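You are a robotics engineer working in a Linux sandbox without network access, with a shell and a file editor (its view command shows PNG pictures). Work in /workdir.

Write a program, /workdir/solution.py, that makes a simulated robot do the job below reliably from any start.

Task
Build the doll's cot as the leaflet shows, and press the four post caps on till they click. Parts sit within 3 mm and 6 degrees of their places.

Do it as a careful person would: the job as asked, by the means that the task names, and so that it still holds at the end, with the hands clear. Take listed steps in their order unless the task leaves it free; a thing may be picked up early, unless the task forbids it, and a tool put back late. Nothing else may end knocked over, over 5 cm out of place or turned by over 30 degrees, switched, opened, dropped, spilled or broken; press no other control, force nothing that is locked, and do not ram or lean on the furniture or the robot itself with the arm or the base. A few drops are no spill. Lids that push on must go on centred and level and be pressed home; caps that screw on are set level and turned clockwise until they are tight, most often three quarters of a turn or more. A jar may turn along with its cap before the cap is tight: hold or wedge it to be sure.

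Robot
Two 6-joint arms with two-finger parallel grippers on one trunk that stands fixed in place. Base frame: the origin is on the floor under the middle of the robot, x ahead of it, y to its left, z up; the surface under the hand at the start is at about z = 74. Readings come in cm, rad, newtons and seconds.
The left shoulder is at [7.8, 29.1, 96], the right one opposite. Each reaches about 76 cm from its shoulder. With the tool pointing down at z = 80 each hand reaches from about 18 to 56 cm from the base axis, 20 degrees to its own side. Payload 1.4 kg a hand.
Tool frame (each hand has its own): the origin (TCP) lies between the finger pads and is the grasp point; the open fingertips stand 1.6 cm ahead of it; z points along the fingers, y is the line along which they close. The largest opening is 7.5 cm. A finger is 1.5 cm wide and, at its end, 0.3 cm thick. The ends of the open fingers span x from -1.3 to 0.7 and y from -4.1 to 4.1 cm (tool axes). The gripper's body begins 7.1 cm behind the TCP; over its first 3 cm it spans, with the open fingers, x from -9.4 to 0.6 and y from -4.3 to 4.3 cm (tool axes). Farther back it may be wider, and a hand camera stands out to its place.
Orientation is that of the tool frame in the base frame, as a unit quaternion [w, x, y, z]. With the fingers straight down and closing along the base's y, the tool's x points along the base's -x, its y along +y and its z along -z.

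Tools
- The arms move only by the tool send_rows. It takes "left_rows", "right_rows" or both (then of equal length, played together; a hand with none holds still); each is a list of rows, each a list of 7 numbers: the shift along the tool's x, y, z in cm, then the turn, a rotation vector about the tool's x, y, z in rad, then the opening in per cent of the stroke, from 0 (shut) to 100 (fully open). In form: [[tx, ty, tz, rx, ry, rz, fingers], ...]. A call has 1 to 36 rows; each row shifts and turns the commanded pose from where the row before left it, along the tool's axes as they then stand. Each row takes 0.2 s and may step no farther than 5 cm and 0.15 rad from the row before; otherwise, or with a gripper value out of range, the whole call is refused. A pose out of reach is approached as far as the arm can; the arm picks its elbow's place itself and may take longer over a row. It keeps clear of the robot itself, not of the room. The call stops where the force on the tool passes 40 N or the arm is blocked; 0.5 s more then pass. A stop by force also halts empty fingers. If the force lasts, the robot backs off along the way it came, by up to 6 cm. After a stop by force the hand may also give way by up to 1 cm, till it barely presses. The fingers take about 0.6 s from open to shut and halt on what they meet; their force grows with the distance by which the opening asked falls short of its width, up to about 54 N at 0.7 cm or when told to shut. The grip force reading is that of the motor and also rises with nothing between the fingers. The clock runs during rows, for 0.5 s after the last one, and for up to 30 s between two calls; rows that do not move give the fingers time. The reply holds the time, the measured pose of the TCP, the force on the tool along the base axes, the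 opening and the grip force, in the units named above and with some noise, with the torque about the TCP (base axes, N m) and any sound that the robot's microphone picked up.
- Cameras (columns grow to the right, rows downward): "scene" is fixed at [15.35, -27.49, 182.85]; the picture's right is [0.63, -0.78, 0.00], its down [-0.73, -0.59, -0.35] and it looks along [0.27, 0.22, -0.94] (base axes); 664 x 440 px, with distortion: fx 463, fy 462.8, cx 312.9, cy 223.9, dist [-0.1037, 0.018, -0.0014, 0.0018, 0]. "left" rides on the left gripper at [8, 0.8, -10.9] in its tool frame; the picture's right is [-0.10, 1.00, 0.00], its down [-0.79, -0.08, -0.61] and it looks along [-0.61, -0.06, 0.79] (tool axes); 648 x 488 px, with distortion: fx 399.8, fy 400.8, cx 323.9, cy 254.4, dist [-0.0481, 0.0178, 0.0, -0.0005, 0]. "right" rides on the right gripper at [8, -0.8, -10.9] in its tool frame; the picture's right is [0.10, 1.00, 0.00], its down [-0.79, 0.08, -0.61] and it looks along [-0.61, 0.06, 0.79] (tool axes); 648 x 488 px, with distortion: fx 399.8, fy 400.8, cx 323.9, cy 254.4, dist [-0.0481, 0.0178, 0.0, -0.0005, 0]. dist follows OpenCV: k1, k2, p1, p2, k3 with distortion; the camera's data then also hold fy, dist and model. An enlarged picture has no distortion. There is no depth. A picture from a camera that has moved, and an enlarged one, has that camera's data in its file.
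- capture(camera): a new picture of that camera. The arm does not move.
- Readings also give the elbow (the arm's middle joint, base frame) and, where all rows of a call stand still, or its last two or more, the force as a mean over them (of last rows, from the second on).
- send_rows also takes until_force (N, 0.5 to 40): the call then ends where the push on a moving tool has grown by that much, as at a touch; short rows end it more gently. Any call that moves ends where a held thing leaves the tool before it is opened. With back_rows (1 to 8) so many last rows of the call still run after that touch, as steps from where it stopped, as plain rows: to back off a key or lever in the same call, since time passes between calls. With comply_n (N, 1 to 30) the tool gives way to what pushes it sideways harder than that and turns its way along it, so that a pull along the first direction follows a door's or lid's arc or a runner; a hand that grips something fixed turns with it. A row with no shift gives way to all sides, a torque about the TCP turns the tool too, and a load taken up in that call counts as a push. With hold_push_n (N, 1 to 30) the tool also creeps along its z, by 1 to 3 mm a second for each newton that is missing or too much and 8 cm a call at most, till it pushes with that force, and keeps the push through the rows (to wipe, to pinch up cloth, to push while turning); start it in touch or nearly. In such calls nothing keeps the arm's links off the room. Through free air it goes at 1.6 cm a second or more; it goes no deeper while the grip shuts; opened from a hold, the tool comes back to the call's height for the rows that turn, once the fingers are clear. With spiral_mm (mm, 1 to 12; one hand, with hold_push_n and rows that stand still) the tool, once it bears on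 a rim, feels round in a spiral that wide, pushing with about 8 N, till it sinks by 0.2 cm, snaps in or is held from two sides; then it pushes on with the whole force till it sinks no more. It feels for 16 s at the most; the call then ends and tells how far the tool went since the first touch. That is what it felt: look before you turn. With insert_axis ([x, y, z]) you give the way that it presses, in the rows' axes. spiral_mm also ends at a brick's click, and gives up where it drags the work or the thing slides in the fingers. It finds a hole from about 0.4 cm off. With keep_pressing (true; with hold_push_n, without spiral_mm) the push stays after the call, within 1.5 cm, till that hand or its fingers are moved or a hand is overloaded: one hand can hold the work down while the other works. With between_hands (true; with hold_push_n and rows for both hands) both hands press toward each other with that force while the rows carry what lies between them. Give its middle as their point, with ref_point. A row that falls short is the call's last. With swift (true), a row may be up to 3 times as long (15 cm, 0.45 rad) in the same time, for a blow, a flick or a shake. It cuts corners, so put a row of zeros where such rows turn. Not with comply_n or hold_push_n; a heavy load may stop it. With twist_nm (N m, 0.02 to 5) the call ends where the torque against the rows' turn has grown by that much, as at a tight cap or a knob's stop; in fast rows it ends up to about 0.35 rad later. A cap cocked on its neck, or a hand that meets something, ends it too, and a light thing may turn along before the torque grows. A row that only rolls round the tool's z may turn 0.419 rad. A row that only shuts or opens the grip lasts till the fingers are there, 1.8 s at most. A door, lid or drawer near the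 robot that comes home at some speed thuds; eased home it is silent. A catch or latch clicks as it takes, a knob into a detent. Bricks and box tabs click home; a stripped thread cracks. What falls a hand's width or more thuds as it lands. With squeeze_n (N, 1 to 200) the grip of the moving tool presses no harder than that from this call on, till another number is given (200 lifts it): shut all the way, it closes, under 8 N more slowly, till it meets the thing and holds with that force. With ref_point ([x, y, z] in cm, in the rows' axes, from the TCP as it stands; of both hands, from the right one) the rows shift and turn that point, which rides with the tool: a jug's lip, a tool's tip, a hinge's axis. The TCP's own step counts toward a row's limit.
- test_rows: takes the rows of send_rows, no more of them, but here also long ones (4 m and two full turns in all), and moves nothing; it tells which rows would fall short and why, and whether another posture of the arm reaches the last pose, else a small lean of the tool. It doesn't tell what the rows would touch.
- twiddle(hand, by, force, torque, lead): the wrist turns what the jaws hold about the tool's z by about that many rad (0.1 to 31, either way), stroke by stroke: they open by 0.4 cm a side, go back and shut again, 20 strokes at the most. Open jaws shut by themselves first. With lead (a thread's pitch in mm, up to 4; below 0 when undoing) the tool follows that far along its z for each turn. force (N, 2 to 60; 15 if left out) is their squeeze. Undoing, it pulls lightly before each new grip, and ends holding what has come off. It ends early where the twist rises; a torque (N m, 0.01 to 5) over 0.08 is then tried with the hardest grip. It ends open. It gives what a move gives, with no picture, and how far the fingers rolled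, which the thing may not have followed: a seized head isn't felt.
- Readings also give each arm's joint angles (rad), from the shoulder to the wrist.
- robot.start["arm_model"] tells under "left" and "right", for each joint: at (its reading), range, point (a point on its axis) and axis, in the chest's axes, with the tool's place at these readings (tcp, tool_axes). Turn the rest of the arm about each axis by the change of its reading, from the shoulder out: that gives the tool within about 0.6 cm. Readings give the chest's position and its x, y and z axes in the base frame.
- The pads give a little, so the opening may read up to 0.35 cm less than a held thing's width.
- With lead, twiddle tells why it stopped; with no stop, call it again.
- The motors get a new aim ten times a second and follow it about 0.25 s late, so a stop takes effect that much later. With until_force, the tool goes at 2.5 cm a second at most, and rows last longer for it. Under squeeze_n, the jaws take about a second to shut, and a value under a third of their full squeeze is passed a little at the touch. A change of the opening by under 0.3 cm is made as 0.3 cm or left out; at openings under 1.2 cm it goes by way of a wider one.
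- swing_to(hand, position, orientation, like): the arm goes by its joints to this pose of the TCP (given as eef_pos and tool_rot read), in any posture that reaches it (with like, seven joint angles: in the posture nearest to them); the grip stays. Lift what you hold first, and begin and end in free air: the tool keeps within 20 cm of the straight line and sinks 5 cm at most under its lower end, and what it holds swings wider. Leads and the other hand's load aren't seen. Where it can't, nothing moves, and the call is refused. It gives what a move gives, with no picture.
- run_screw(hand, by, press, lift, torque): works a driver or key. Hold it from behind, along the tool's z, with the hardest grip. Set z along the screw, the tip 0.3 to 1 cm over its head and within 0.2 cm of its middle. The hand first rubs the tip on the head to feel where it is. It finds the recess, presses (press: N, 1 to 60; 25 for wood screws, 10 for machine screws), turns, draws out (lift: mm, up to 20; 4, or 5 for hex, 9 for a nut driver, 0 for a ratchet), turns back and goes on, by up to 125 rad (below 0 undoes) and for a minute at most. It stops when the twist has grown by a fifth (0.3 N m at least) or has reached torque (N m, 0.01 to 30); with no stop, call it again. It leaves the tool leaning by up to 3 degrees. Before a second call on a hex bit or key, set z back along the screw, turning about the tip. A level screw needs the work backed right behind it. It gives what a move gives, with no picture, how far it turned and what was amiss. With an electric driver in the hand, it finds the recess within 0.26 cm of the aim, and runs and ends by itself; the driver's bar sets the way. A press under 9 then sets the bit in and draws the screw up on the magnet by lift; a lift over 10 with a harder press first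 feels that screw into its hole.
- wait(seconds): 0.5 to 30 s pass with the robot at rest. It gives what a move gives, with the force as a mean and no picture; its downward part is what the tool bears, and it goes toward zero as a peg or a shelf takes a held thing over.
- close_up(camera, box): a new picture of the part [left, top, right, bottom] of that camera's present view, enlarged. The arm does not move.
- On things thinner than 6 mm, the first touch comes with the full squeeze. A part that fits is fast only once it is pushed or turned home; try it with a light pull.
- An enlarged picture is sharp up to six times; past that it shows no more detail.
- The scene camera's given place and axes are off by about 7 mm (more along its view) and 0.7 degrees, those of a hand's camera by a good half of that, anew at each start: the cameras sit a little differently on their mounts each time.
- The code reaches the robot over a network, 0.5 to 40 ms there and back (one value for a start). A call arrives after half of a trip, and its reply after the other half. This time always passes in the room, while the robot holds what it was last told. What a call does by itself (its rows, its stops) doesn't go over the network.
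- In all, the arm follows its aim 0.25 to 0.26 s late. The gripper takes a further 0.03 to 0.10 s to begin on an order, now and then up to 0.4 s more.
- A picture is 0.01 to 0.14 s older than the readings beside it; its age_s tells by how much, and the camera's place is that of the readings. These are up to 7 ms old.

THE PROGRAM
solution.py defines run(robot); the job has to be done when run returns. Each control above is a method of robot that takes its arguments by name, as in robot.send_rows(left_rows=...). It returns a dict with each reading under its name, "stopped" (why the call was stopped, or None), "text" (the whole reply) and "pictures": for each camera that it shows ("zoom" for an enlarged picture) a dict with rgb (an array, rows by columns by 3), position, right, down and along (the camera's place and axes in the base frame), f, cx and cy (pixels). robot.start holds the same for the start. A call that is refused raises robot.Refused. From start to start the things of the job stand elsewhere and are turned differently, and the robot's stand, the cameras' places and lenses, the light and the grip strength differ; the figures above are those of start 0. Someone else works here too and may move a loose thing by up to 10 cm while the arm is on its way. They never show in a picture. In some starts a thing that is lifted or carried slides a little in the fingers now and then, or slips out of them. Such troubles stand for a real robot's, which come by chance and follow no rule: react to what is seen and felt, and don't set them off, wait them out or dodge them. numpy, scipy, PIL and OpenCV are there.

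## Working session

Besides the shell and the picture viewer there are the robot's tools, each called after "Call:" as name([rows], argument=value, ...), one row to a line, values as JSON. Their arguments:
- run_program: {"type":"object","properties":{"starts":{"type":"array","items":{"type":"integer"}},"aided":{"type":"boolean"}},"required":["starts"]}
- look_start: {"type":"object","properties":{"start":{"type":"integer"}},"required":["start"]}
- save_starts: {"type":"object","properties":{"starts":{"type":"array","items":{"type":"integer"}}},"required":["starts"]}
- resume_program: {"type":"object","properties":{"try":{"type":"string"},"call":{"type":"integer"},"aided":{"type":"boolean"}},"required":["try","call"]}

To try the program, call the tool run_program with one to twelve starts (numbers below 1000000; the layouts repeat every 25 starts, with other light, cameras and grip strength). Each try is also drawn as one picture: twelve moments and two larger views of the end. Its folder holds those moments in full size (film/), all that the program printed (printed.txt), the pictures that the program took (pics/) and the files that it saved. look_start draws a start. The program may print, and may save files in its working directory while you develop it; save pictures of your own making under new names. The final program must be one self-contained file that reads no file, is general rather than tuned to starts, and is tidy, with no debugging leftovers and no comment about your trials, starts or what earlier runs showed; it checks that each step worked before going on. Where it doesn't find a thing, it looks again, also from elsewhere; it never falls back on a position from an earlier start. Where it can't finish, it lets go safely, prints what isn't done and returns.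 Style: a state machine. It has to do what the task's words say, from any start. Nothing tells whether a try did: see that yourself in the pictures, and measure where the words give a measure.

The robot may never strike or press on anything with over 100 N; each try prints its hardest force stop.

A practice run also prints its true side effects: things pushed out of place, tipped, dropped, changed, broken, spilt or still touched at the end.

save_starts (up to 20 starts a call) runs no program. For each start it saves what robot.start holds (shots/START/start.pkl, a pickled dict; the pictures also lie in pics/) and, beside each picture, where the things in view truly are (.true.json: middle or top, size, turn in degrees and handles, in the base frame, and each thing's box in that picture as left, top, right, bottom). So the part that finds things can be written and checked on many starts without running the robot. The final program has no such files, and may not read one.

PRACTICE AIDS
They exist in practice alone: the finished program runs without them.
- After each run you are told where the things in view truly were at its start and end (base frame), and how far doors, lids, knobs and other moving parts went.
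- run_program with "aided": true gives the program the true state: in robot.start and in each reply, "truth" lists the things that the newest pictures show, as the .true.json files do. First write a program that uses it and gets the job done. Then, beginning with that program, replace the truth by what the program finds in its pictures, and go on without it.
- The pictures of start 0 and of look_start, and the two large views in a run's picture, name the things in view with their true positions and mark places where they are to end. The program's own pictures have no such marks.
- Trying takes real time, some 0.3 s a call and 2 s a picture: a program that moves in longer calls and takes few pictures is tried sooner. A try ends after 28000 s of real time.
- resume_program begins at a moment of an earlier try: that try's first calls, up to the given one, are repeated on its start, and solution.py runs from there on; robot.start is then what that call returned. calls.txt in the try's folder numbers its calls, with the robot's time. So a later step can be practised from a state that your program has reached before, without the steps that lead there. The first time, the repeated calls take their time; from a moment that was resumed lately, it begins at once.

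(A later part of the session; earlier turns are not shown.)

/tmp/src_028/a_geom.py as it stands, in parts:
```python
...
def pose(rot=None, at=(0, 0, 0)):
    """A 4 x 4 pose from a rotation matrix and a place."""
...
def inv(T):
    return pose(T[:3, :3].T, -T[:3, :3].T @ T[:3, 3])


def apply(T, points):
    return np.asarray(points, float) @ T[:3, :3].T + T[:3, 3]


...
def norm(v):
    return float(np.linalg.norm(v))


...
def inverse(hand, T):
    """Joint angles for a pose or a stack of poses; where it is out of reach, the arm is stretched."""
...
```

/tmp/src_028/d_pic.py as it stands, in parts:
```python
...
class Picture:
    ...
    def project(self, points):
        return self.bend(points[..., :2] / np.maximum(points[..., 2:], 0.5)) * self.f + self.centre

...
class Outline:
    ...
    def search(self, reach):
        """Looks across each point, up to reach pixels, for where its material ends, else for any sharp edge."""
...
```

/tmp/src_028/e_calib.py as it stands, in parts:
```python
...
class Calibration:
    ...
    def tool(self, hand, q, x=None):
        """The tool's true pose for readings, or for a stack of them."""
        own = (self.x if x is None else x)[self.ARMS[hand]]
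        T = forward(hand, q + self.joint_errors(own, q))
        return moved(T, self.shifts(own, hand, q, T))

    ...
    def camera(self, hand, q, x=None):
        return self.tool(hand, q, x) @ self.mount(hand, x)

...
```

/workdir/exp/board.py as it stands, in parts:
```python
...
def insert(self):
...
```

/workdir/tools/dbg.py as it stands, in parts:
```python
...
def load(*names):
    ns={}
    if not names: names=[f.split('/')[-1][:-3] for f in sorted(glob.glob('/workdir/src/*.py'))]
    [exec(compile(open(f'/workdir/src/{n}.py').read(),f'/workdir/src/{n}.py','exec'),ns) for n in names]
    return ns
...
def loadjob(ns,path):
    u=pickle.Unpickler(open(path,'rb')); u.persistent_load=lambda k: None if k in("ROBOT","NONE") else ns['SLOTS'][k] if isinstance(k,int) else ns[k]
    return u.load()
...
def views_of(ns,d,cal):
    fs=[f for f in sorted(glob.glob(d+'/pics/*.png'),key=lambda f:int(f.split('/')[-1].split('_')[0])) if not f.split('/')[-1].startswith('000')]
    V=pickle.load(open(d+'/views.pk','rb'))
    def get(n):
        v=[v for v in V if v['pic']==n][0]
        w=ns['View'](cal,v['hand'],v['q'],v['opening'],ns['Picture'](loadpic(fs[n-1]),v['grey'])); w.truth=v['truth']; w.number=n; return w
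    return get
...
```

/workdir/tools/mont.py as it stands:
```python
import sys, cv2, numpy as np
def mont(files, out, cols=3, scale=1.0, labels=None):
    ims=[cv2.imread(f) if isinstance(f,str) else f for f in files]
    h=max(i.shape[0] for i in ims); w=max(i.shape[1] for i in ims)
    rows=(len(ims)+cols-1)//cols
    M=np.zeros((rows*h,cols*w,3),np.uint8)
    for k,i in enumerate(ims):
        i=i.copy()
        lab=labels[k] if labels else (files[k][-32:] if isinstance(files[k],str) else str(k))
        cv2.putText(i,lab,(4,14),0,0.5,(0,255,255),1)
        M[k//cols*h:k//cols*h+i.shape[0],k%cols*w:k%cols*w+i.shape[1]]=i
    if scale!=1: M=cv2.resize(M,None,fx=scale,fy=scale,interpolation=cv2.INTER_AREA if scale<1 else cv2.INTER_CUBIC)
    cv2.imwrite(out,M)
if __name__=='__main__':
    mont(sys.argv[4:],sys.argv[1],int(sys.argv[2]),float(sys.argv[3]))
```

```bash
cd /workdir && python3 tools/brief.py runs/028_start115 runs/028_start116 | cut -c1-420 | grep -v "spindle\|cap p\|rail p"; python3 tools/brief.py runs/028_start107 runs/028_start114 | cut -c1-300
```

```text
# runs/028_start115

90 r frame p0.45 c4.0 set (-0.2,-0.3,-0.00)
115 r slat p0.38 c6.0.. P-0.88/0.35 S-0.70/-0.47 C-0.60/-0.29... P-0.88/0.38 S-0.68/-0.43 C-0.50/-0.21.. P-0.28/0.96 C-0.24/1.01... P-0.37/0.83 C-0.35/0.87.. P-0.80/0.43 S-0.66/-0.44 C-0.58/-0.29... P-0.42/0.83 S-0.67/-0.46 C-0.33/-0.06.. P-0.29/0.88 C-0.15/1.01. P-0.23/1.00 C-0.09/1.13. P-0.32/0.91 C-0.13/1.07. P-0.85/0.36 S-0.61/-0.46 C-0.38/-0.21 !331 the slat does not go in!. P-0.48/0.75 S-0.71/-0.70 C-0.61/-0.59
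360 r slat p0.38 c10.2.. P-0.86/0.28 S-0.41/-0.18 C-0.23/0.05... P-0.87/0.33 S-0.35/-0.18 C-0.17/0.05.. P-0.25/0.95 C-0.14/1.05... P-0.82/0.39 S-0.35/-0.19 C-0.17/0.00... P-0.68/0.52 S-0.30/-0.15 C0.00/0.14.. P-0.60/0.63 S-0.36/-0.22 C0.07/0.22... P-0.23/1.02 C-0.09/1.15... P-0.35/0.88 C-0.13/0.91... P-0.27/0.93 C0.06/1.27... P-0.88/0.36 S-0.47/-0.39 C-0.22/-0.11 !623 the slat does not go in!. P-0.53/0.68 S-0.46/-0.4
725 r slat p0.00 c1.6... P-0.20/1.00 C-0.16/1.00... P-0.44/0.77 S-0.72/-0.72 C-0.30/-0.66 H-0.03 ok n84 s1.0 z-0.00 T(-0.1,-0.1,0.0,0)
803 l adboard p0.90 c1.6... P-0.22/0.30 C-0.11/0.40. P-0.62/-0.14 S-0.69/-0.34 C-0.63/-0.27... P-0.89/-0.45 S-0.85/-0.53 C-0.81/-0.47 H-0.05 ok n62 s0.89 z0.07 T(-0.0,0.1,-0.0,0)
913 l otboard p0.45 c1.3... P-0.15/0.40 C-0.06/0.51... P-0.07/0.53 C-0.02/0.58. P-0.08/0.52 C-0.02/0.57... P-0.68/-0.20 S-0.72/-0.39 C-0.71/-0.37 H-0.11 ok n49 s0.82 z-0.04 T(0.0,-0.2,0.0,0)
# runs/028_start116

75 r frame p0.00 c3.0 set (0.1,-0.3,0.00)
98 r slat p0.38 c9.0... P-0.77/0.40 S-0.41/-0.30 C-0.29/-0.15... P-0.91/0.31 S-0.49/-0.35 C-0.41/-0.23.. P-0.86/0.34 S-0.48/-0.36 C-0.36/-0.20... P-0.73/0.45 S-0.46/-0.33 C-0.40/-0.22.. P-0.29/0.95 C-0.21/1.03. P-0.84/0.35 S-0.48/-0.36 C-0.33/-0.20.. P-0.31/0.87 C-0.21/0.98.. P-0.34/0.92 C-0.16/1.08... P-0.31/0.92 C-0.24/0.98.. P-0.79/0.43 S-0.38/-0.30 C-0.07/0.06 !330 the slat does not go in!. P-0.59/0.62 S-0.28/-0.
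411 r slat p0.38 c11.3 moved(5.3,3.6)
422 r slat p0.38 c11.3.. P-0.95/0.27 S-0.06/0.21 C0.02/0.33.. P-0.68/0.54 S-0.10/0.18 C0.04/0.36... P-0.21/0.94 C0.07/1.18... P-0.89/0.30 S-0.32/-0.19 C0.10/0.25... P-0.18/0.97 C0.14/1.30.. P-0.67/0.54 S-0.23/-0.18 C0.07/0.12... P-0.24/0.94 C0.20/1.23... P-0.17/1.04 C0.17/1.38. P-0.25/0.93 C0.20/1.42. P-0.26/0.85 C0.24/1.38 !704 the slat does not go in!.. P-0.83/0.35 S-0.18/-0.16 C0.29/0.29... P-0.86/0.34 S-0.24/-0.2
953 r slat p0.38 c17.9... P-0.62/0.62 S0.08/0.19 C0.61/0.63.. P-0.51/0.67 S-0.03/0.09 C0.48/0.49. P-0.75/0.43 S-0.03/0.03 C0.28/0.27.. P-0.69/0.52 S-0.20/-0.18 C0.26/0.19... P-0.44/0.64 S0.10/0.07 C0.91/0.73.. P-0.85/0.34 S0.15/0.25 C0.55/0.55... P-0.27/0.85 C0.61/1.78.. P-0.56/0.49 S0.09/0.07 C0.83/0.31... P-0.36/0.85 C0.47/1.70... P-0.77/0.28 S-0.10/0.01 C0.87/0.23 !1225 the slat does not go in! !1229 the right arm
1265 r slat p0.60 c2.1 set (-0.5,0.2,-0.00)
1290 r frame p0.45 c4.0 set (-0.1,-0.2,0.01)
1312 r slat p0.38 c6.0.. P-0.17/1.10 C-0.09/1.18. P-0.74/0.46 S-0.71/-0.52 C-0.66/-0.42 H0.15 H0.04 ok n82 s1.0 z-0.02 T(-0.0,-0.1,0.0,0)
1395 l adboard p0.60 c2.4.... P-0.92/-0.56 S-1.23/-0.95 C-1.15/-0.85 H-0.09 ok n76 s0.84 z0.07 T(-0.1,-0.0,-0.0,0)
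1462 r otboard p0.55 c4.0.. P-0.51/-0.03 S-0.79/-0.38 C-0.78/-0.34 H-0.03 ok n83 s0.8 z0.03 T(-0.0,-0.1,0.0,0)
# runs/028_start107

52 r frame p0.00 c2.7 set (0.1,-0.1,0.00)
73 r slat p0.38 c6.7... P-0.78/0.38 S-0.85/-0.54 C-0.73/-0.40 H0.13 H-0.02 ok n73 s0.75 z-0.00 T(0.1,-0.0,0.0,0)
134 r slat p0.60 c2.8. P-0.64/0.57 S-0.96/-0.86 C-0.87/-0.72 H-0.18 ok n80 s1.0 z-0.07 T(0.1,-0.0,0.0,0)
175 r slat p0.38 c6.2. P-0.54/0.62 S-0.40/-0.09 C-0.34/0.02.. P-0.55/0.68 S-0.57/-0.28 C-0.47/-0.13. P-0.29/0.96 C-0.20/1.03. P-0.64/0.58 S-0.58/-0.38 C-0.50/-0.24. P-0.27/0.98 C-0.19/1.03.. P-0.66/0.47 S-0.43/-0.16 C-0.34/-0.04... P-0.26/0.97 C-0.18/1.01... P-0.50/0.73 S-0.85/-0.63 C-0.80/-0.52 H-0
349 l adboard p1.00 c2.8...... P-1.14/-0.57 S-1.11/-0.73 C-1.30/-0.89 H-0.24 ok n76 s0.89 z0.08 T(0.0,0.1,-0.0,0)
430 l otboard p0.55 c1.2 !451 the right arm finds no free way! !457 the right arm finds no free way! !463 the right arm finds no free way! !470 the right arm finds no free way! !476 the right arm finds no free way! !483 the right arm finds no free way! !489 the right arm finds no free way! !495 the 
# runs/028_start114

50 l ost cap p0.30 c1.7 set (-0.5,0.0,0.01)
73 r frame p0.65 c5.2 set (-0.2,-0.3,-0.01)
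97 r slat p0.38 c8.2... P-0.14/1.12 C0.01/1.29 heldnone39. heldnone41. heldnone43. P-0.68/0.47 S-0.53/-0.36 heldnone45 C-0.33/-0.11 heldnone49. P-0.49/0.74 S-0.62/-0.47 heldnone51 C-0.48/-0.27 heldnone55. P-0.10/1.17 C-0.02/1.26.. heldnone65. P-0.19/0.99 C-0.05/1.17 heldnone71. heldnone73. P-0.14/1.
299 r slat p0.75 c2.1
304 r slat p0.38 c5.8. P-0.71/0.45 S-0.68/-0.59 C-0.54/-0.42 H-0.11 ok n82 s1.0 z-0.06 T(0.0,-0.1,0.0,0) !345 there is no way to go on! !347 there is no way to go on! !349 there is no way to go on! !351 there is no way to go on! !353 there is no way to go on! !355 there is no way to go on! !357 ther
```

```bash
cd /workdir && for d in runs/02[4-7]_start*; do awk '/== carry (left|right) slat/{if(l)print l; l=substr(FILENAME,6,12)" "$0; sub(/\[[0-9]+ p[0-9]+ [0-9]+s\] == carry/,"",l); sub(/slat \[[^]]*\] to/,"",l); on=1; next} /== (check|choose)/{on=0} on&&/  (press|down|home) /{l=l" "substr($4,1,1) sprintf("%.2f",$5)} END{print l}' $d/log.txt; done | grep -v "\[ *-\?0\. " | tr -s ' ' | cut -c1-170
```

```text
(no output)
```

```bash
cd /workdir && python3 tools/brief.py runs/028_start105 runs/028_start108 | cut -c1-300 | grep -v "spindle.*c[0-9.]*\.* P-1\S* H\S* ok"; awk -F'[][ ]' '$2>=98 && $2<=150' runs/028_start116/log.txt | cut -c1-190 | head -40
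```

```text
# runs/028_start105

48 r slat p0.75 c9.9 set (-0.3,-0.1,-0.00)
74 r slat p0.38 c5.8... P-0.47/0.74 S-0.69/-0.66 C-0.62/-0.55 H0.09 ok n82 s1.0 z-0.09 T(0.1,-0.1,0.0,0)
124 r slat p0.45 c2.8. P-0.53/0.64 S-0.84/-0.72 C-0.80/-0.65 H-0.11 ok n82 s1.0 z-0.07 T(0.0,-0.1,0.0,0)
167 r slat p0.38 c7.5... P-0.22/1.00 C-0.19/1.06. P-0.43/0.74 S-0.59/-0.38 C-0.55/-0.32 H0.35 H0.25 H0.20 ok n82 s1.0 z-0.05 T(0.0,-0.1,0.0,0)
235 r adboard p0.60 c2.3...... P-0.76/-0.28 S-0.80/-0.34 C-0.74/-0.24. P-0.60/-0.09 S-0.77/-0.26 C-0.68/-0.11. P-0.21/0.34 C-0.12/0.50. P-0.74/-0.20 S-1.06/-0.59 C-1.01/-0.49 H-0.15 ok n75 s0.81 z0.08 T(-0.0,-0.1,-0.0,0)
361 r otboard p0.45 c1.7... P-0.46/0.02 S-0.51/-0.06 C-0.44/0.06.. P-0.52/-0.03 S-0.73/-0.36 C-0.73/-0.33 H-0.03 ok n71 s0.93 z-0.01 T(-0.1,-0.0,0.0,0)
583 r spindle p0.45 c2.2. P-0.56 H-0.10 ok n118 s0.96 z0.04 T(0.0,-0.1,-0.1,0)
620 r spindle p0.60 c2.6 !634 the hand is held up at the spindle!
639 l spindle p0.60 c2.8. heldnone158. P-0.16... P-1.34 H-0.15 ok n120 s0.88 z0.07 T(0.0,-0.0,-0.1,0)
713 r spindle p0.15 c1.8... P-0.99 H0.02 ok n114 s0.99 z0.09 T(-0.0,-0.1,-0.1,0)
766 r spindle p0.00 c1.8... P-0.20... P-1.06 H-0.00 ok n111 s1.0 z0.14 T(-0.0,0.0,-0.1,0)
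840 r spindle p0.00 c1.8 none190 none193... P-1.14 H-0.02 ok n112 s0.96 z0.03 T(0.1,0.0,-0.1,0)
893 r op rail p0.45 c2.4.. P-1.31 H-0.10 ok n174 s0.99 z0.01 T(-0.0,0.0,0.0,0)
944 r op rail p0.00 c1.7. P-1.08 H0.06 ok n197 s0.93 z0.06 T(-0.1,-0.0,0.0,0)
983 r ost cap p0.45 c4.0 desc(0.7,-0.0,0.2). P-0.57 H-0.23 snap H-0.41
1019 r ost cap p0.00 c3.3... P-1.04 H0.04 H-0.02 snap H-0.21
1069 r ost cap p0.30 c3.7 moved(-8.4,-3.3)
1079 r ost cap p0.15 c3.3... P-1.18 H-0.04 H-0.11 snap H-0.27
1125 r ost cap p0.00 c3.3... P-0.89 H0.12 H0.07 snap H-0.05 END 1177
# runs/028_start108

48 r ost cap p0.60 c8.0 set (-0.3,0.0,-0.00)
75 r slat p0.38 c5.8... P-0.76/0.38 S-0.52/-0.41 C-0.28/-0.15... P-0.79/0.34 S-0.52/-0.42 C-0.41/-0.27... P-0.21/0.98 C-0.14/1.14.. P-0.75/0.50 S-0.54/-0.47 C-0.40/-0.34 H0.33 H0.24 H-0.22 ok n82 s1.0 z-0.05 T(0.1,-0.0,0.0,0)
198 r slat p0.00 c1.4... P-0.64/0.53 S-0.77/-0.71 C-0.75/-0.64 H-0.21 ok n84 s0.98 z-0.07 T(0.0,0.0,0.0,0)
248 r slat p0.38 c5.8... P-0.54/0.58 S-0.60/-0.62 C-0.48/-0.48 H-0.09 ok n82 s1.0 z-0.07 T(-0.0,0.0,0.0,0)
301 l otboard p0.40 c2.3... P-0.16/0.41 C-0.04/0.56... P-0.48/0.01 S-1.28/-0.93 C-1.21/-0.82 H-0.15 ok n73 s0.7 z0.06 T(0.1,-0.1,0.0,0)
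385 l adboard p0.65 c11.6 HAND401 p0.75.. P-0.66/-0.24 S-0.63/-0.35 C-0.63/-0.31 H-0.07 ok n74 s0.81 z0.01 T(0.0,0.1,-0.0,0)
452 r spindle p0.60 c2.2 desc(-0.5,-0.1,-0.3)... P-1.26 H-0.03 ok n107 s1.0 z0.01 T(0.1,-0.1,-0.1,0)
502 r spindle p0.45 c2.5... P-0.26. P-1.33 H-0.11 ok n108 s1.0 z-0.03 T(-0.0,-0.1,-0.1,0)
566 r spindle p0.60 c2.9. P-0.20.. P-0.31.. P-1.33 H-0.05 ok n107 s1.0 z0.05 T(0.0,-0.0,-0.1,0)
858 r op rail p0.60 c2.4 moved(2.3,-8.3)
869 r op rail p0.75 c3.4. P-1.83 H-0.13 ok n163 s0.99 z-0.02 T(0.0,-0.0,0.0,0)
906 r op rail p0.00 c2.1. P-1.71 H0.04 ok n181 s0.93 z0.01 T(0.1,-0.1,0.0,0)
947 l ost cap p0.75 c4.6. P-0.32... snap P-1.30 H-0.19
1008 r ost cap p0.00 c4.4. P-1.10 H-0.02 H-0.16 snap H-0.33
1046 r ost cap p0.30 c3.2... P-1.19 H-0.08 H-0.19 snap H-0.35
1095 r ost cap p0.00 c4.0... P-1.03 H0.05 H-0.05 snap H-0.16 END 1149
[98 p26 35s] frame in 26 right 640 0.96 0.92 0.85 x=1.5 [ 44.56  -11.327  -0.261]
[98 p26 35s] set down [ 0.142 -0.3    0.     0.     0.     0.001]
[98 p26 35s] == choose
[98 p26 48s] == approach right slat [ 26. -32.] to [ 6.8 -0.   3.8] pitch 0.38 at [0.  0.  1.8] cost 9.0
[102 p27 48s] frame in 27 right 380 0.89 0.84 0.80 x=1.3 [ 44.573 -11.364  -0.261]
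[102 p27 48s]   loose slat 27 n=100 0.98 0.98 0.85 x=0.2
[104 p28 48s] frame in 28 right 155 0.90 0.90 0.71 x=1.8 [ 44.583 -11.37   -0.262]
[104 p28 48s]   loose slat 28 n=94 0.99 0.99 0.93 x=0.1
[104 p28 48s] change [-0.144 -0.171  0.01   0.001 -0.     0.003]
[104 p28 48s] == grip
[106 p28 48s] descent [ 0.152 -0.005 -0.049  0.007 -0.038  0.017]
[107 p28 48s] grasp miss [ 0.098 -0.014 -0.007 -0.007 -0.005  0.031]
[109 p28 48s] opening 3.48 3.6
[110 p28 48s] == carry right slat [ 26. -31.] to [ 6.8 -0.   3.8] pitch 0.38 at [0.  0.  1.8] cost 9.0
[113 p29 48s] frame in 29 right 649 0.95 0.91 0.88 x=1.1 [ 44.578 -11.349  -0.261]
[114 p30 48s]   held in 30 n=87 0.99 0.99 0.92 x=0.6 [0.07  0.001 0.01  0.    0.    0.001] ERR (array([-0.03,  0.02, -0.13]), 10)
[116 p31 48s] frame in 31 right 359 0.86 0.77 0.25 x=1.8 [ 44.574 -11.348  -0.261]
[116 p31 48s]   held in 31 n=88 0.95 0.95 0.75 x=0.2 [ 0.072 -0.     0.011 -0.001  0.     0.001] ERR (array([-0.08,  0.16, -0.16]), 6)
[116 p31 48s] == dip
[124 p32 48s] frame in 32 right 326 0.92 0.85 0.57 x=2.1 [ 44.58  -11.372  -0.262]
[124 p32 48s]   held in 32 n=86 0.93 0.92 0.72 x=0.2 [ 0.067  0.     0.016 -0.002  0.001  0.001] ERR (array([-0.03,  0.17, -0.07]), 6)
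[124 p32 48s] miss [ 0.088  0.175  0.021  0.021 -0.067  0.031] seen [ 0.211 -0.03   0.039  0.026 -0.083  0.005]
[129 p33 48s] frame in 33 right 315 0.84 0.73 0.54 x=1.7 [ 44.579 -11.371  -0.261]
[129 p33 48s]   held in 33 n=83 0.90 0.90 0.70 x=0.2 [ 0.064  0.     0.021 -0.002  0.001  0.001] ERR (array([-0.05,  0.19, -0.1 ]), 7)
[129 p33 48s] miss [ 0.145 -0.087  0.132 -0.    -0.019 -0.024] seen [ 0.12  -0.056  0.168  0.003 -0.024 -0.021]
[134 p34 49s] frame in 34 right 320 0.88 0.78 0.50 x=1.0 [ 44.577 -11.368  -0.261]
[134 p34 49s]   held in 34 n=83 0.93 0.92 0.72 x=0.2 [ 0.061 -0.001  0.025 -0.003  0.002  0.001] ERR (array([-0.07,  0.17, -0.12]), 7)
[134 p34 49s] miss [-0.019 -0.093  0.002  0.008  0.013 -0.029] seen [-0.059 -0.043 -0.015  0.009  0.011 -0.023]
[138 p34 49s]   press [-0.771  0.396]
[140 p34 49s]   swayed [-0.411 -0.304]
[142 p35 49s] frame in 35 right 312 0.89 0.81 0.67 x=0.8 [ 44.535 -11.368  -0.261]
[142 p35 49s]   held in 35 n=69 0.99 0.95 0.92 x=0.2 [ 0.064 -0.002  0.027 -0.003  0.002  0.001] ERR (array([-0.08,  0.19, -0.17]), 1)
[142 p35 49s]   corners [-0.292 -0.15 ]
[145 p36 49s] frame in 36 right 314 0.79 0.70 0.56 x=1.2 [ 44.55  -11.364  -0.26 ]
[145 p36 49s]   held in 36 n=90 0.97 0.96 0.80 x=0.1 [ 0.067 -0.003  0.024 -0.003  0.002  0.001] ERR (array([-0.05,  0.11, -0.12]), 1)
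[150 p37 49s] frame in 37 right 319 0.90 0.81 0.76 x=1.6 [ 44.58  -11.432  -0.262]
[150 p37 49s]   held in 37 n=82 0.93 0.92 0.75 x=0.3 [ 0.062 -0.002  0.028 -0.004  0.002  0.001] ERR (array([-0.07,  0.11, -0.08]), 7)
[150 p37 49s] miss [-0.114 -0.047 -0.022  0.    -0.005 -0.01 ] seen [-0.04  -0.283 -0.05   0.    -0.007 -0.039]
```

```bash
cd /workdir && python3 - <<'E'
import glob,re
rows=[]
for d in sorted(glob.glob('runs/02[3-7]_start*')):
    try: L=open(d+'/log.txt').read().split('\n')
    except: continue
    cur=None
    for l in L:
        m=re.search(r'== carry (\w+) slat \[.*?\] to \[\s*(\S+).*pitch (\S+) at \[(.*?)\]',l)
        if m: cur=[abs(float(m[2])),float(m[3]),abs(float(m[4].split()[1])),d[5:8]+d[14:],'']; rows.append(cur)
        elif '== check' in l or '== choose' in l: cur=None
        elif cur:
            m=re.search(r'  (press|down|home) (-?[\d.]+)',l)
            if m: cur[4]+=f' {m[1][0]}{float(m[2]):.2f}'
for r in sorted(rows):
    if r[0]>1: print(*r[1:])
E
sed -n '/^class Picture/,/^class Outline/p' src/d_pic.py | head -70
```

```text
0.15 3.0 0250  p-0.04 p-1.20 d0.03 h-0.18
0.3 1.5 0260  p-0.43 p-0.44 p-0.21 p-0.50 d0.35 h0.29 h0.18 h0.08
0.3 1.5 0260  p-0.47 d0.36 h0.27 h0.20 h0.10
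0.3 1.5 02621  p-0.44 p-0.39 p-0.27 p-0.28 p-0.31 p-0.95 d-0.07 h-0.16
0.3 1.5 027104  p-0.42 p-0.46 d0.31 h0.28 h0.23 h0.11
0.45 0.0 02512  p-1.37 d-0.02 h-0.11
0.45 0.0 02521  p-1.27 d-0.09 h-0.20
0.45 0.0 02521  p-1.32 d0.02 h-0.10
0.45 0.0 0259  p-0.62 d0.63 h0.51 h0.03
0.45 0.0 02618  p-0.92 d-0.06 h-0.15
0.45 0.0 02618  p-0.99 d-0.07 h-0.19
0.45 0.0 02621 
0.45 0.0 02621  p-0.84 d-0.05 h-0.10
0.45 0.0 0269  p-0.23 p-0.98 d-0.04 h-0.13
0.45 0.0 0269  p-0.97 d0.00 h-0.13
0.45 0.0 027101  p-0.75 d0.13 h0.00
0.45 0.0 027101  p-0.91 d0.04 h-0.17
0.45 0.0 027102  p-0.11 p-0.22 p-0.18 p-0.83 d0.02 h-0.00
0.45 0.0 027102  p-0.87 d-0.07 h-0.11
0.45 0.0 027103  p-0.85 d-0.05 h-0.13
0.45 0.0 027103  p-0.89 d0.06 h-0.17
0.45 0.0 027104  p-0.88 d-0.10 h-0.12
0.45 0.0 027110 
0.45 0.0 027110  p-0.77 d-0.01 h-0.08
0.45 0.0 027110  p-0.86 d0.05 h-0.14
0.45 0.0 027111  p-0.34 p-0.22 p-0.19 p-0.58 d0.34 h0.18 h0.06
0.45 0.0 027111  p0.60 p0.73 p0.78 p0.77 p0.37 p0.24 p0.20 p0.10 p0.17 p0.17
0.45 0.0 027112  p-0.36 p-0.26 p-0.92 d-0.08 h-0.13
0.45 0.0 027112  p-0.94 d-0.05 h-0.21
0.45 0.0 027124  p-0.47 d0.30 h0.21 h-0.25
0.45 0.0 027124  p-0.79 d0.05 h-0.07
class Picture:
    """A picture with its lens."""

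    def __init__(self, data, grey=None):
        self.rgb = np.asarray(data["rgb"], np.float32)
        self.height, self.width = self.rgb.shape[:2]
        self.f = np.array([data["f"], data.get("fy", data["f"])], float)
        self.centre = np.array([data["cx"], data["cy"]], float)
        self.dist = np.asarray(data.get("dist", np.zeros(5)), float)
        self.grey = self.find_grey() if grey is None else grey
        self.masks = {}

    def find_grey(self):
        """The colour cast, taken from the many grey things in view."""
        warm, green, bright = chroma(cv2.resize(self.rgb, None, fx=0.2, fy=0.2, interpolation=cv2.INTER_AREA))
        grey = np.array([-0.08, 0.02])
        for width in (0.3, 0.15, 0.12):
            near = (abs(warm - grey[0]) < width) & (abs(green - grey[1]) < 0.08) & (bright < 5.4)
            if near.any():
                grey = np.array([np.median(warm[near]), np.median(green[near])])
        return grey

    def bend(self, xy):
        k1, k2, p1, p2, k3 = self.dist
        x, y = xy[..., 0], xy[..., 1]
        r2 = np.minimum(x * x + y * y, 2.0)
        k = 1 + r2 * (k1 + r2 * (k2 + r2 * k3))
        return np.stack([x * k + 2 * p1 * x * y + p2 * (r2 + 2 * x * x),
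                         y * k + 2 * p2 * x * y + p1 * (r2 + 2 * y * y)], -1)

    def project(self, points):
        return self.bend(points[..., :2] / np.maximum(points[..., 2:], 0.5)) * self.f + self.centre

    def rays(self, pixels):
        bent = (np.asarray(pixels, float) - self.centre) / self.f
        xy = bent.copy()
        for _ in range(6):
            xy += bent - self.bend(xy)
        return unit(np.concatenate([xy, np.ones_like(xy[..., :1])], -1))

    def inside(self, pixels, margin=0.0):
        return ((pixels >= margin) & (pixels <= [self.width - 1 - margin, self.height - 1 - margin])).all(-1)

    def sample(self, pixels):
        at = np.asarray(pixels, np.float32)
        return cv2.remap(self.rgb, at[..., 0], at[..., 1], cv2.INTER_CUBIC, borderMode=cv2.BORDER_REPLICATE)

    def likeness(self, material, rgb):
        """Grows by about one from the surroundings to the material."""
        warm, green, bright = chroma(rgb)
        warm, green = warm - self.grey[0], green - self.grey[1]
        if material == WOOD:
            return ramp(warm, 0.12, 0.45) * ramp(green, -0.1, -0.02)
        if material == BROWN:
            return ramp(warm, 0.1, 0.35) * ramp(green, -0.2, -0.12)
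        if material == BLUE:
            return ramp(warm, -0.1, -0.27)
        if material == YELLOW:
            return ramp(warm, 0.2, 0.5) * ramp(green - 0.15 * warm, 0.03, 0.09)
        if material == PINK:
            return ramp(green, -0.06, -0.16)
        if material == GREEN:
            return ramp(green - 0.3 * np.maximum(warm, 0), 0.05, 0.14)
        tint = np.minimum(np.hypot(np.maximum(abs(warm) - 0.1, 0), 2 * np.maximum(abs(green) - 0.03, 0)), 0.5)
        if material == WHITE:
            return 1.6 * bright - 2.5 * tint
        if material == METAL:
            return -1.6 * bright - 2.0 * tint
        return -1.2 * bright
```

```bash
cd /workdir && sed -n 30,70p tools/dbg.py; awk -F'[][ ]' '$2>=301 && $2<=345' runs/028_start108/log.txt | grep "frame in" | cut -c1-60; ls runs/028_start108/pics | head -3
```

```text
    u=pickle.Unpickler(open(path,'rb')); u.persistent_load=lambda k: None if k in("ROBOT","NONE") else ns['SLOTS'][k] if isinstance(k,int) else ns[k]
    return u.load()
def truth_of(s):
    th={}
    for c in ['scene','left','right']:
        for t in json.load(open(f'/workdir/shots/{s%25}/pics/000_{c}.true.json'))['things']: th[(t['name'],tuple(t['centre']))]=t
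    return list(th.values())
def runpic(run,n):
    fs=sorted(glob.glob(f'/workdir/runs/{run}/pics/*.png')); return fs[n]
def views_of(ns,d,cal):
    fs=[f for f in sorted(glob.glob(d+'/pics/*.png'),key=lambda f:int(f.split('/')[-1].split('_')[0])) if not f.split('/')[-1].startswith('000')]
    V=pickle.load(open(d+'/views.pk','rb'))
    def get(n):
        v=[v for v in V if v['pic']==n][0]
        w=ns['View'](cal,v['hand'],v['q'],v['opening'],ns['Picture'](loadpic(fs[n-1]),v['grey'])); w.truth=v['truth']; w.number=n; return w
    return get
def restore(ns,d,n,state=None):
    """job as it was just before picture n was used; the view"""
    V=pickle.load(open(d+'/views.pk','rb')); v=[v for v in V if v['pic']==n][0]
    fs=sorted(f for f in glob.glob(d+'/state_[0-9]*.pk') if int(f.split('/')[-1].split('_')[1])<v['call'])
    import os; fs.sort(key=os.path.getmtime)
    job,_,_=loadjob(ns,state or fs[-1]); job.calibration.x=v['x'].copy()
    if 'P' in v: job.calibration.P=v['P'].copy(); job.calibration.gripped=v['gripped']; job.link.readings=v['readings']
    else:
        T=ns['forward'](v['hand'],v['q']); x,y,z,w=ns['Rotation'].from_matrix(T[:3,:3]).as_quat()
        job.link.readings=dict(job.link.readings); job.link.readings.update({v['hand']+'_eef_pos':T[:3,3],v['hand']+'_tool_rot':[w,x,y,z]})
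    job.sight.frame.place=job.calibration.frame()
    for t in job.sight.kit:
        if isinstance(t.parent,ns['Arm']): t.place=job.calibration.held()
    return job,views_of(ns,d,job.calibration)(n)
def spyfits(ns):
    fits=[]; init=ns['Fit'].__init__
    def f(self,*a,**k):
        init(self,*a,**k); fits.append(self); print('   fit',self.count,self.hits,round(self.share,2),round(self.colour,2),round(self.support,2),self.x.round(2))
    ns['Fit'].__init__=f; return fits
[301 p67 37s] frame in 67 right 296 0.98 0.96 0.88 x=1.8 [ 4
[306 p68 38s] frame in 68 left 603 0.96 0.95 0.87 x=2.1 [ 43
[308 p69 38s] frame in 69 left 268 0.93 0.88 0.85 x=1.5 [ 43
[317 p70 38s] frame in 70 left 668 0.94 0.90 0.87 x=1.8 [ 43
[322 p72 39s] frame in 71 right 258 0.81 0.76 0.73 x=1.5 [ 4
[322 p72 39s] frame in 72 left 303 0.96 0.91 0.92 x=1.9 [ 43
[328 p74 39s] frame in 73 right 259 0.81 0.75 0.74 x=0.4 [ 4
[328 p74 39s] frame in 74 left 279 0.95 0.88 0.85 x=0.6 [ 43
[333 p76 39s] frame in 75 right 258 0.81 0.76 0.73 x=1.0 [ 4
[333 p76 39s] frame in 76 left 289 0.96 0.90 0.88 x=0.4 [ 43
[343 p78 39s] frame in 77 right 258 0.78 0.72 0.71 x=0.4 [ 4
[343 p78 39s] frame in 78 left 296 0.97 0.89 0.89 x=1.6 [ 43
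000_left.json
000_left.png
000_right.json
```

```bash
cd /workdir && cat > /tmp/h.py <<'E'
import sys; sys.path.insert(0,'/workdir/tools')
from dbg import *
ns=load(); globals().update(ns)
ims=[]
for d in ['028_start108','028_start105','028_start115','028_start113','028_start116','028_start107']:
    d='runs/'+d; V=pickle.load(open(d+'/views.pk','rb')) if glob.glob(d+'/views.pk') else []
    best=[]
    job=loadjob(ns,sorted(glob.glob(d+'/state_0*'))[3])[0] if V else None
    for v in V:
        o='left' if v['hand']=='right' else 'right'; r=v['readings']; w,x,y,z=r[o+'_tool_rot']
        q=inverse(o,pose(Rotation.from_quat([x,y,z,w]).as_matrix(),r[o+'_eef_pos']))
        T=inv(job.calibration.camera(v['hand'],v['q'],v['x']))@job.calibration.tool(o,q,v['x'])
        c=apply(T,(-4.4,0,-8.5))
        if c[2]>5 and abs(c[0]/c[2])<.5 and -.45<c[1]/c[2]<.12: best.append((norm(c),v['pic'],T,r[o+'_opening']))
    best.sort(key=lambda b:b[0]); seen=[]
    for n,p,T,op in best:
        dirn=inv(T)[:3,3]
        if any(norm(dirn-s)<8 for s in seen): continue
        seen.append(dirn); print(d,p,round(n),dirn.round(),op)
        pic=views_of(ns,d,job.calibration)(p).picture
        im=np.clip((pic.rgb[:,:,::-1]/255)**.5*255,0,255).astype(np.uint8); k=3; im=cv2.resize(im,None,fx=k,fy=k,interpolation=cv2.INTER_CUBIC)
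        C=np.array(list(itertools.product((-9.4,.6),(-4.3,4.3),(-7.1,-10.1)))); px=(pic.project(apply(T,C))*k).astype(int)
        for i in range(8):
            for b in (1,2,4):
                if not i&b: cv2.line(im,tuple(px[i]),tuple(px[i|b]),(0,0,255) if i&4 else (0,255,255),1)
        c=px.mean(0).astype(int); R=int(9*400/n*k); im=cv2.copyMakeBorder(im,R,R,R,R,0)[c[1]:c[1]+2*R,c[0]:c[0]+2*R]
        ims.append(cv2.resize(im,(480,480))[::-1,::-1])
ims=ims[:9]; ims+=[ims[0]*0]*(-len(ims)%3)
cv2.imwrite('view/hand.png',np.vstack([np.hstack(ims[i:i+3]) for i in range(0,len(ims),3)]))
E
python3 /tmp/h.py
```

```text
runs/028_start108 103 30 [-6. 29. -8.] 1.51
runs/028_start108 91 30 [ -5. -30. -12.] 1.51
runs/028_start105 92 31 [-9. 31. -6.] 1.5
runs/028_start105 114 31 [  2.  30. -15.] 1.5
runs/028_start115 223 27 [-12. -26.  -6.] 0.51
runs/028_start116 334 30 [  6.  27. -18.] 1.5
runs/028_start116 322 31 [ -9. -31.  -6.] 1.52
runs/028_start116 146 36 [-34.  16.   4.] 3.48
runs/028_start107 34 30 [-32.  -3.   4.] 3.46
runs/028_start107 99 32 [ -7. -32.  -6.] 1.5
```

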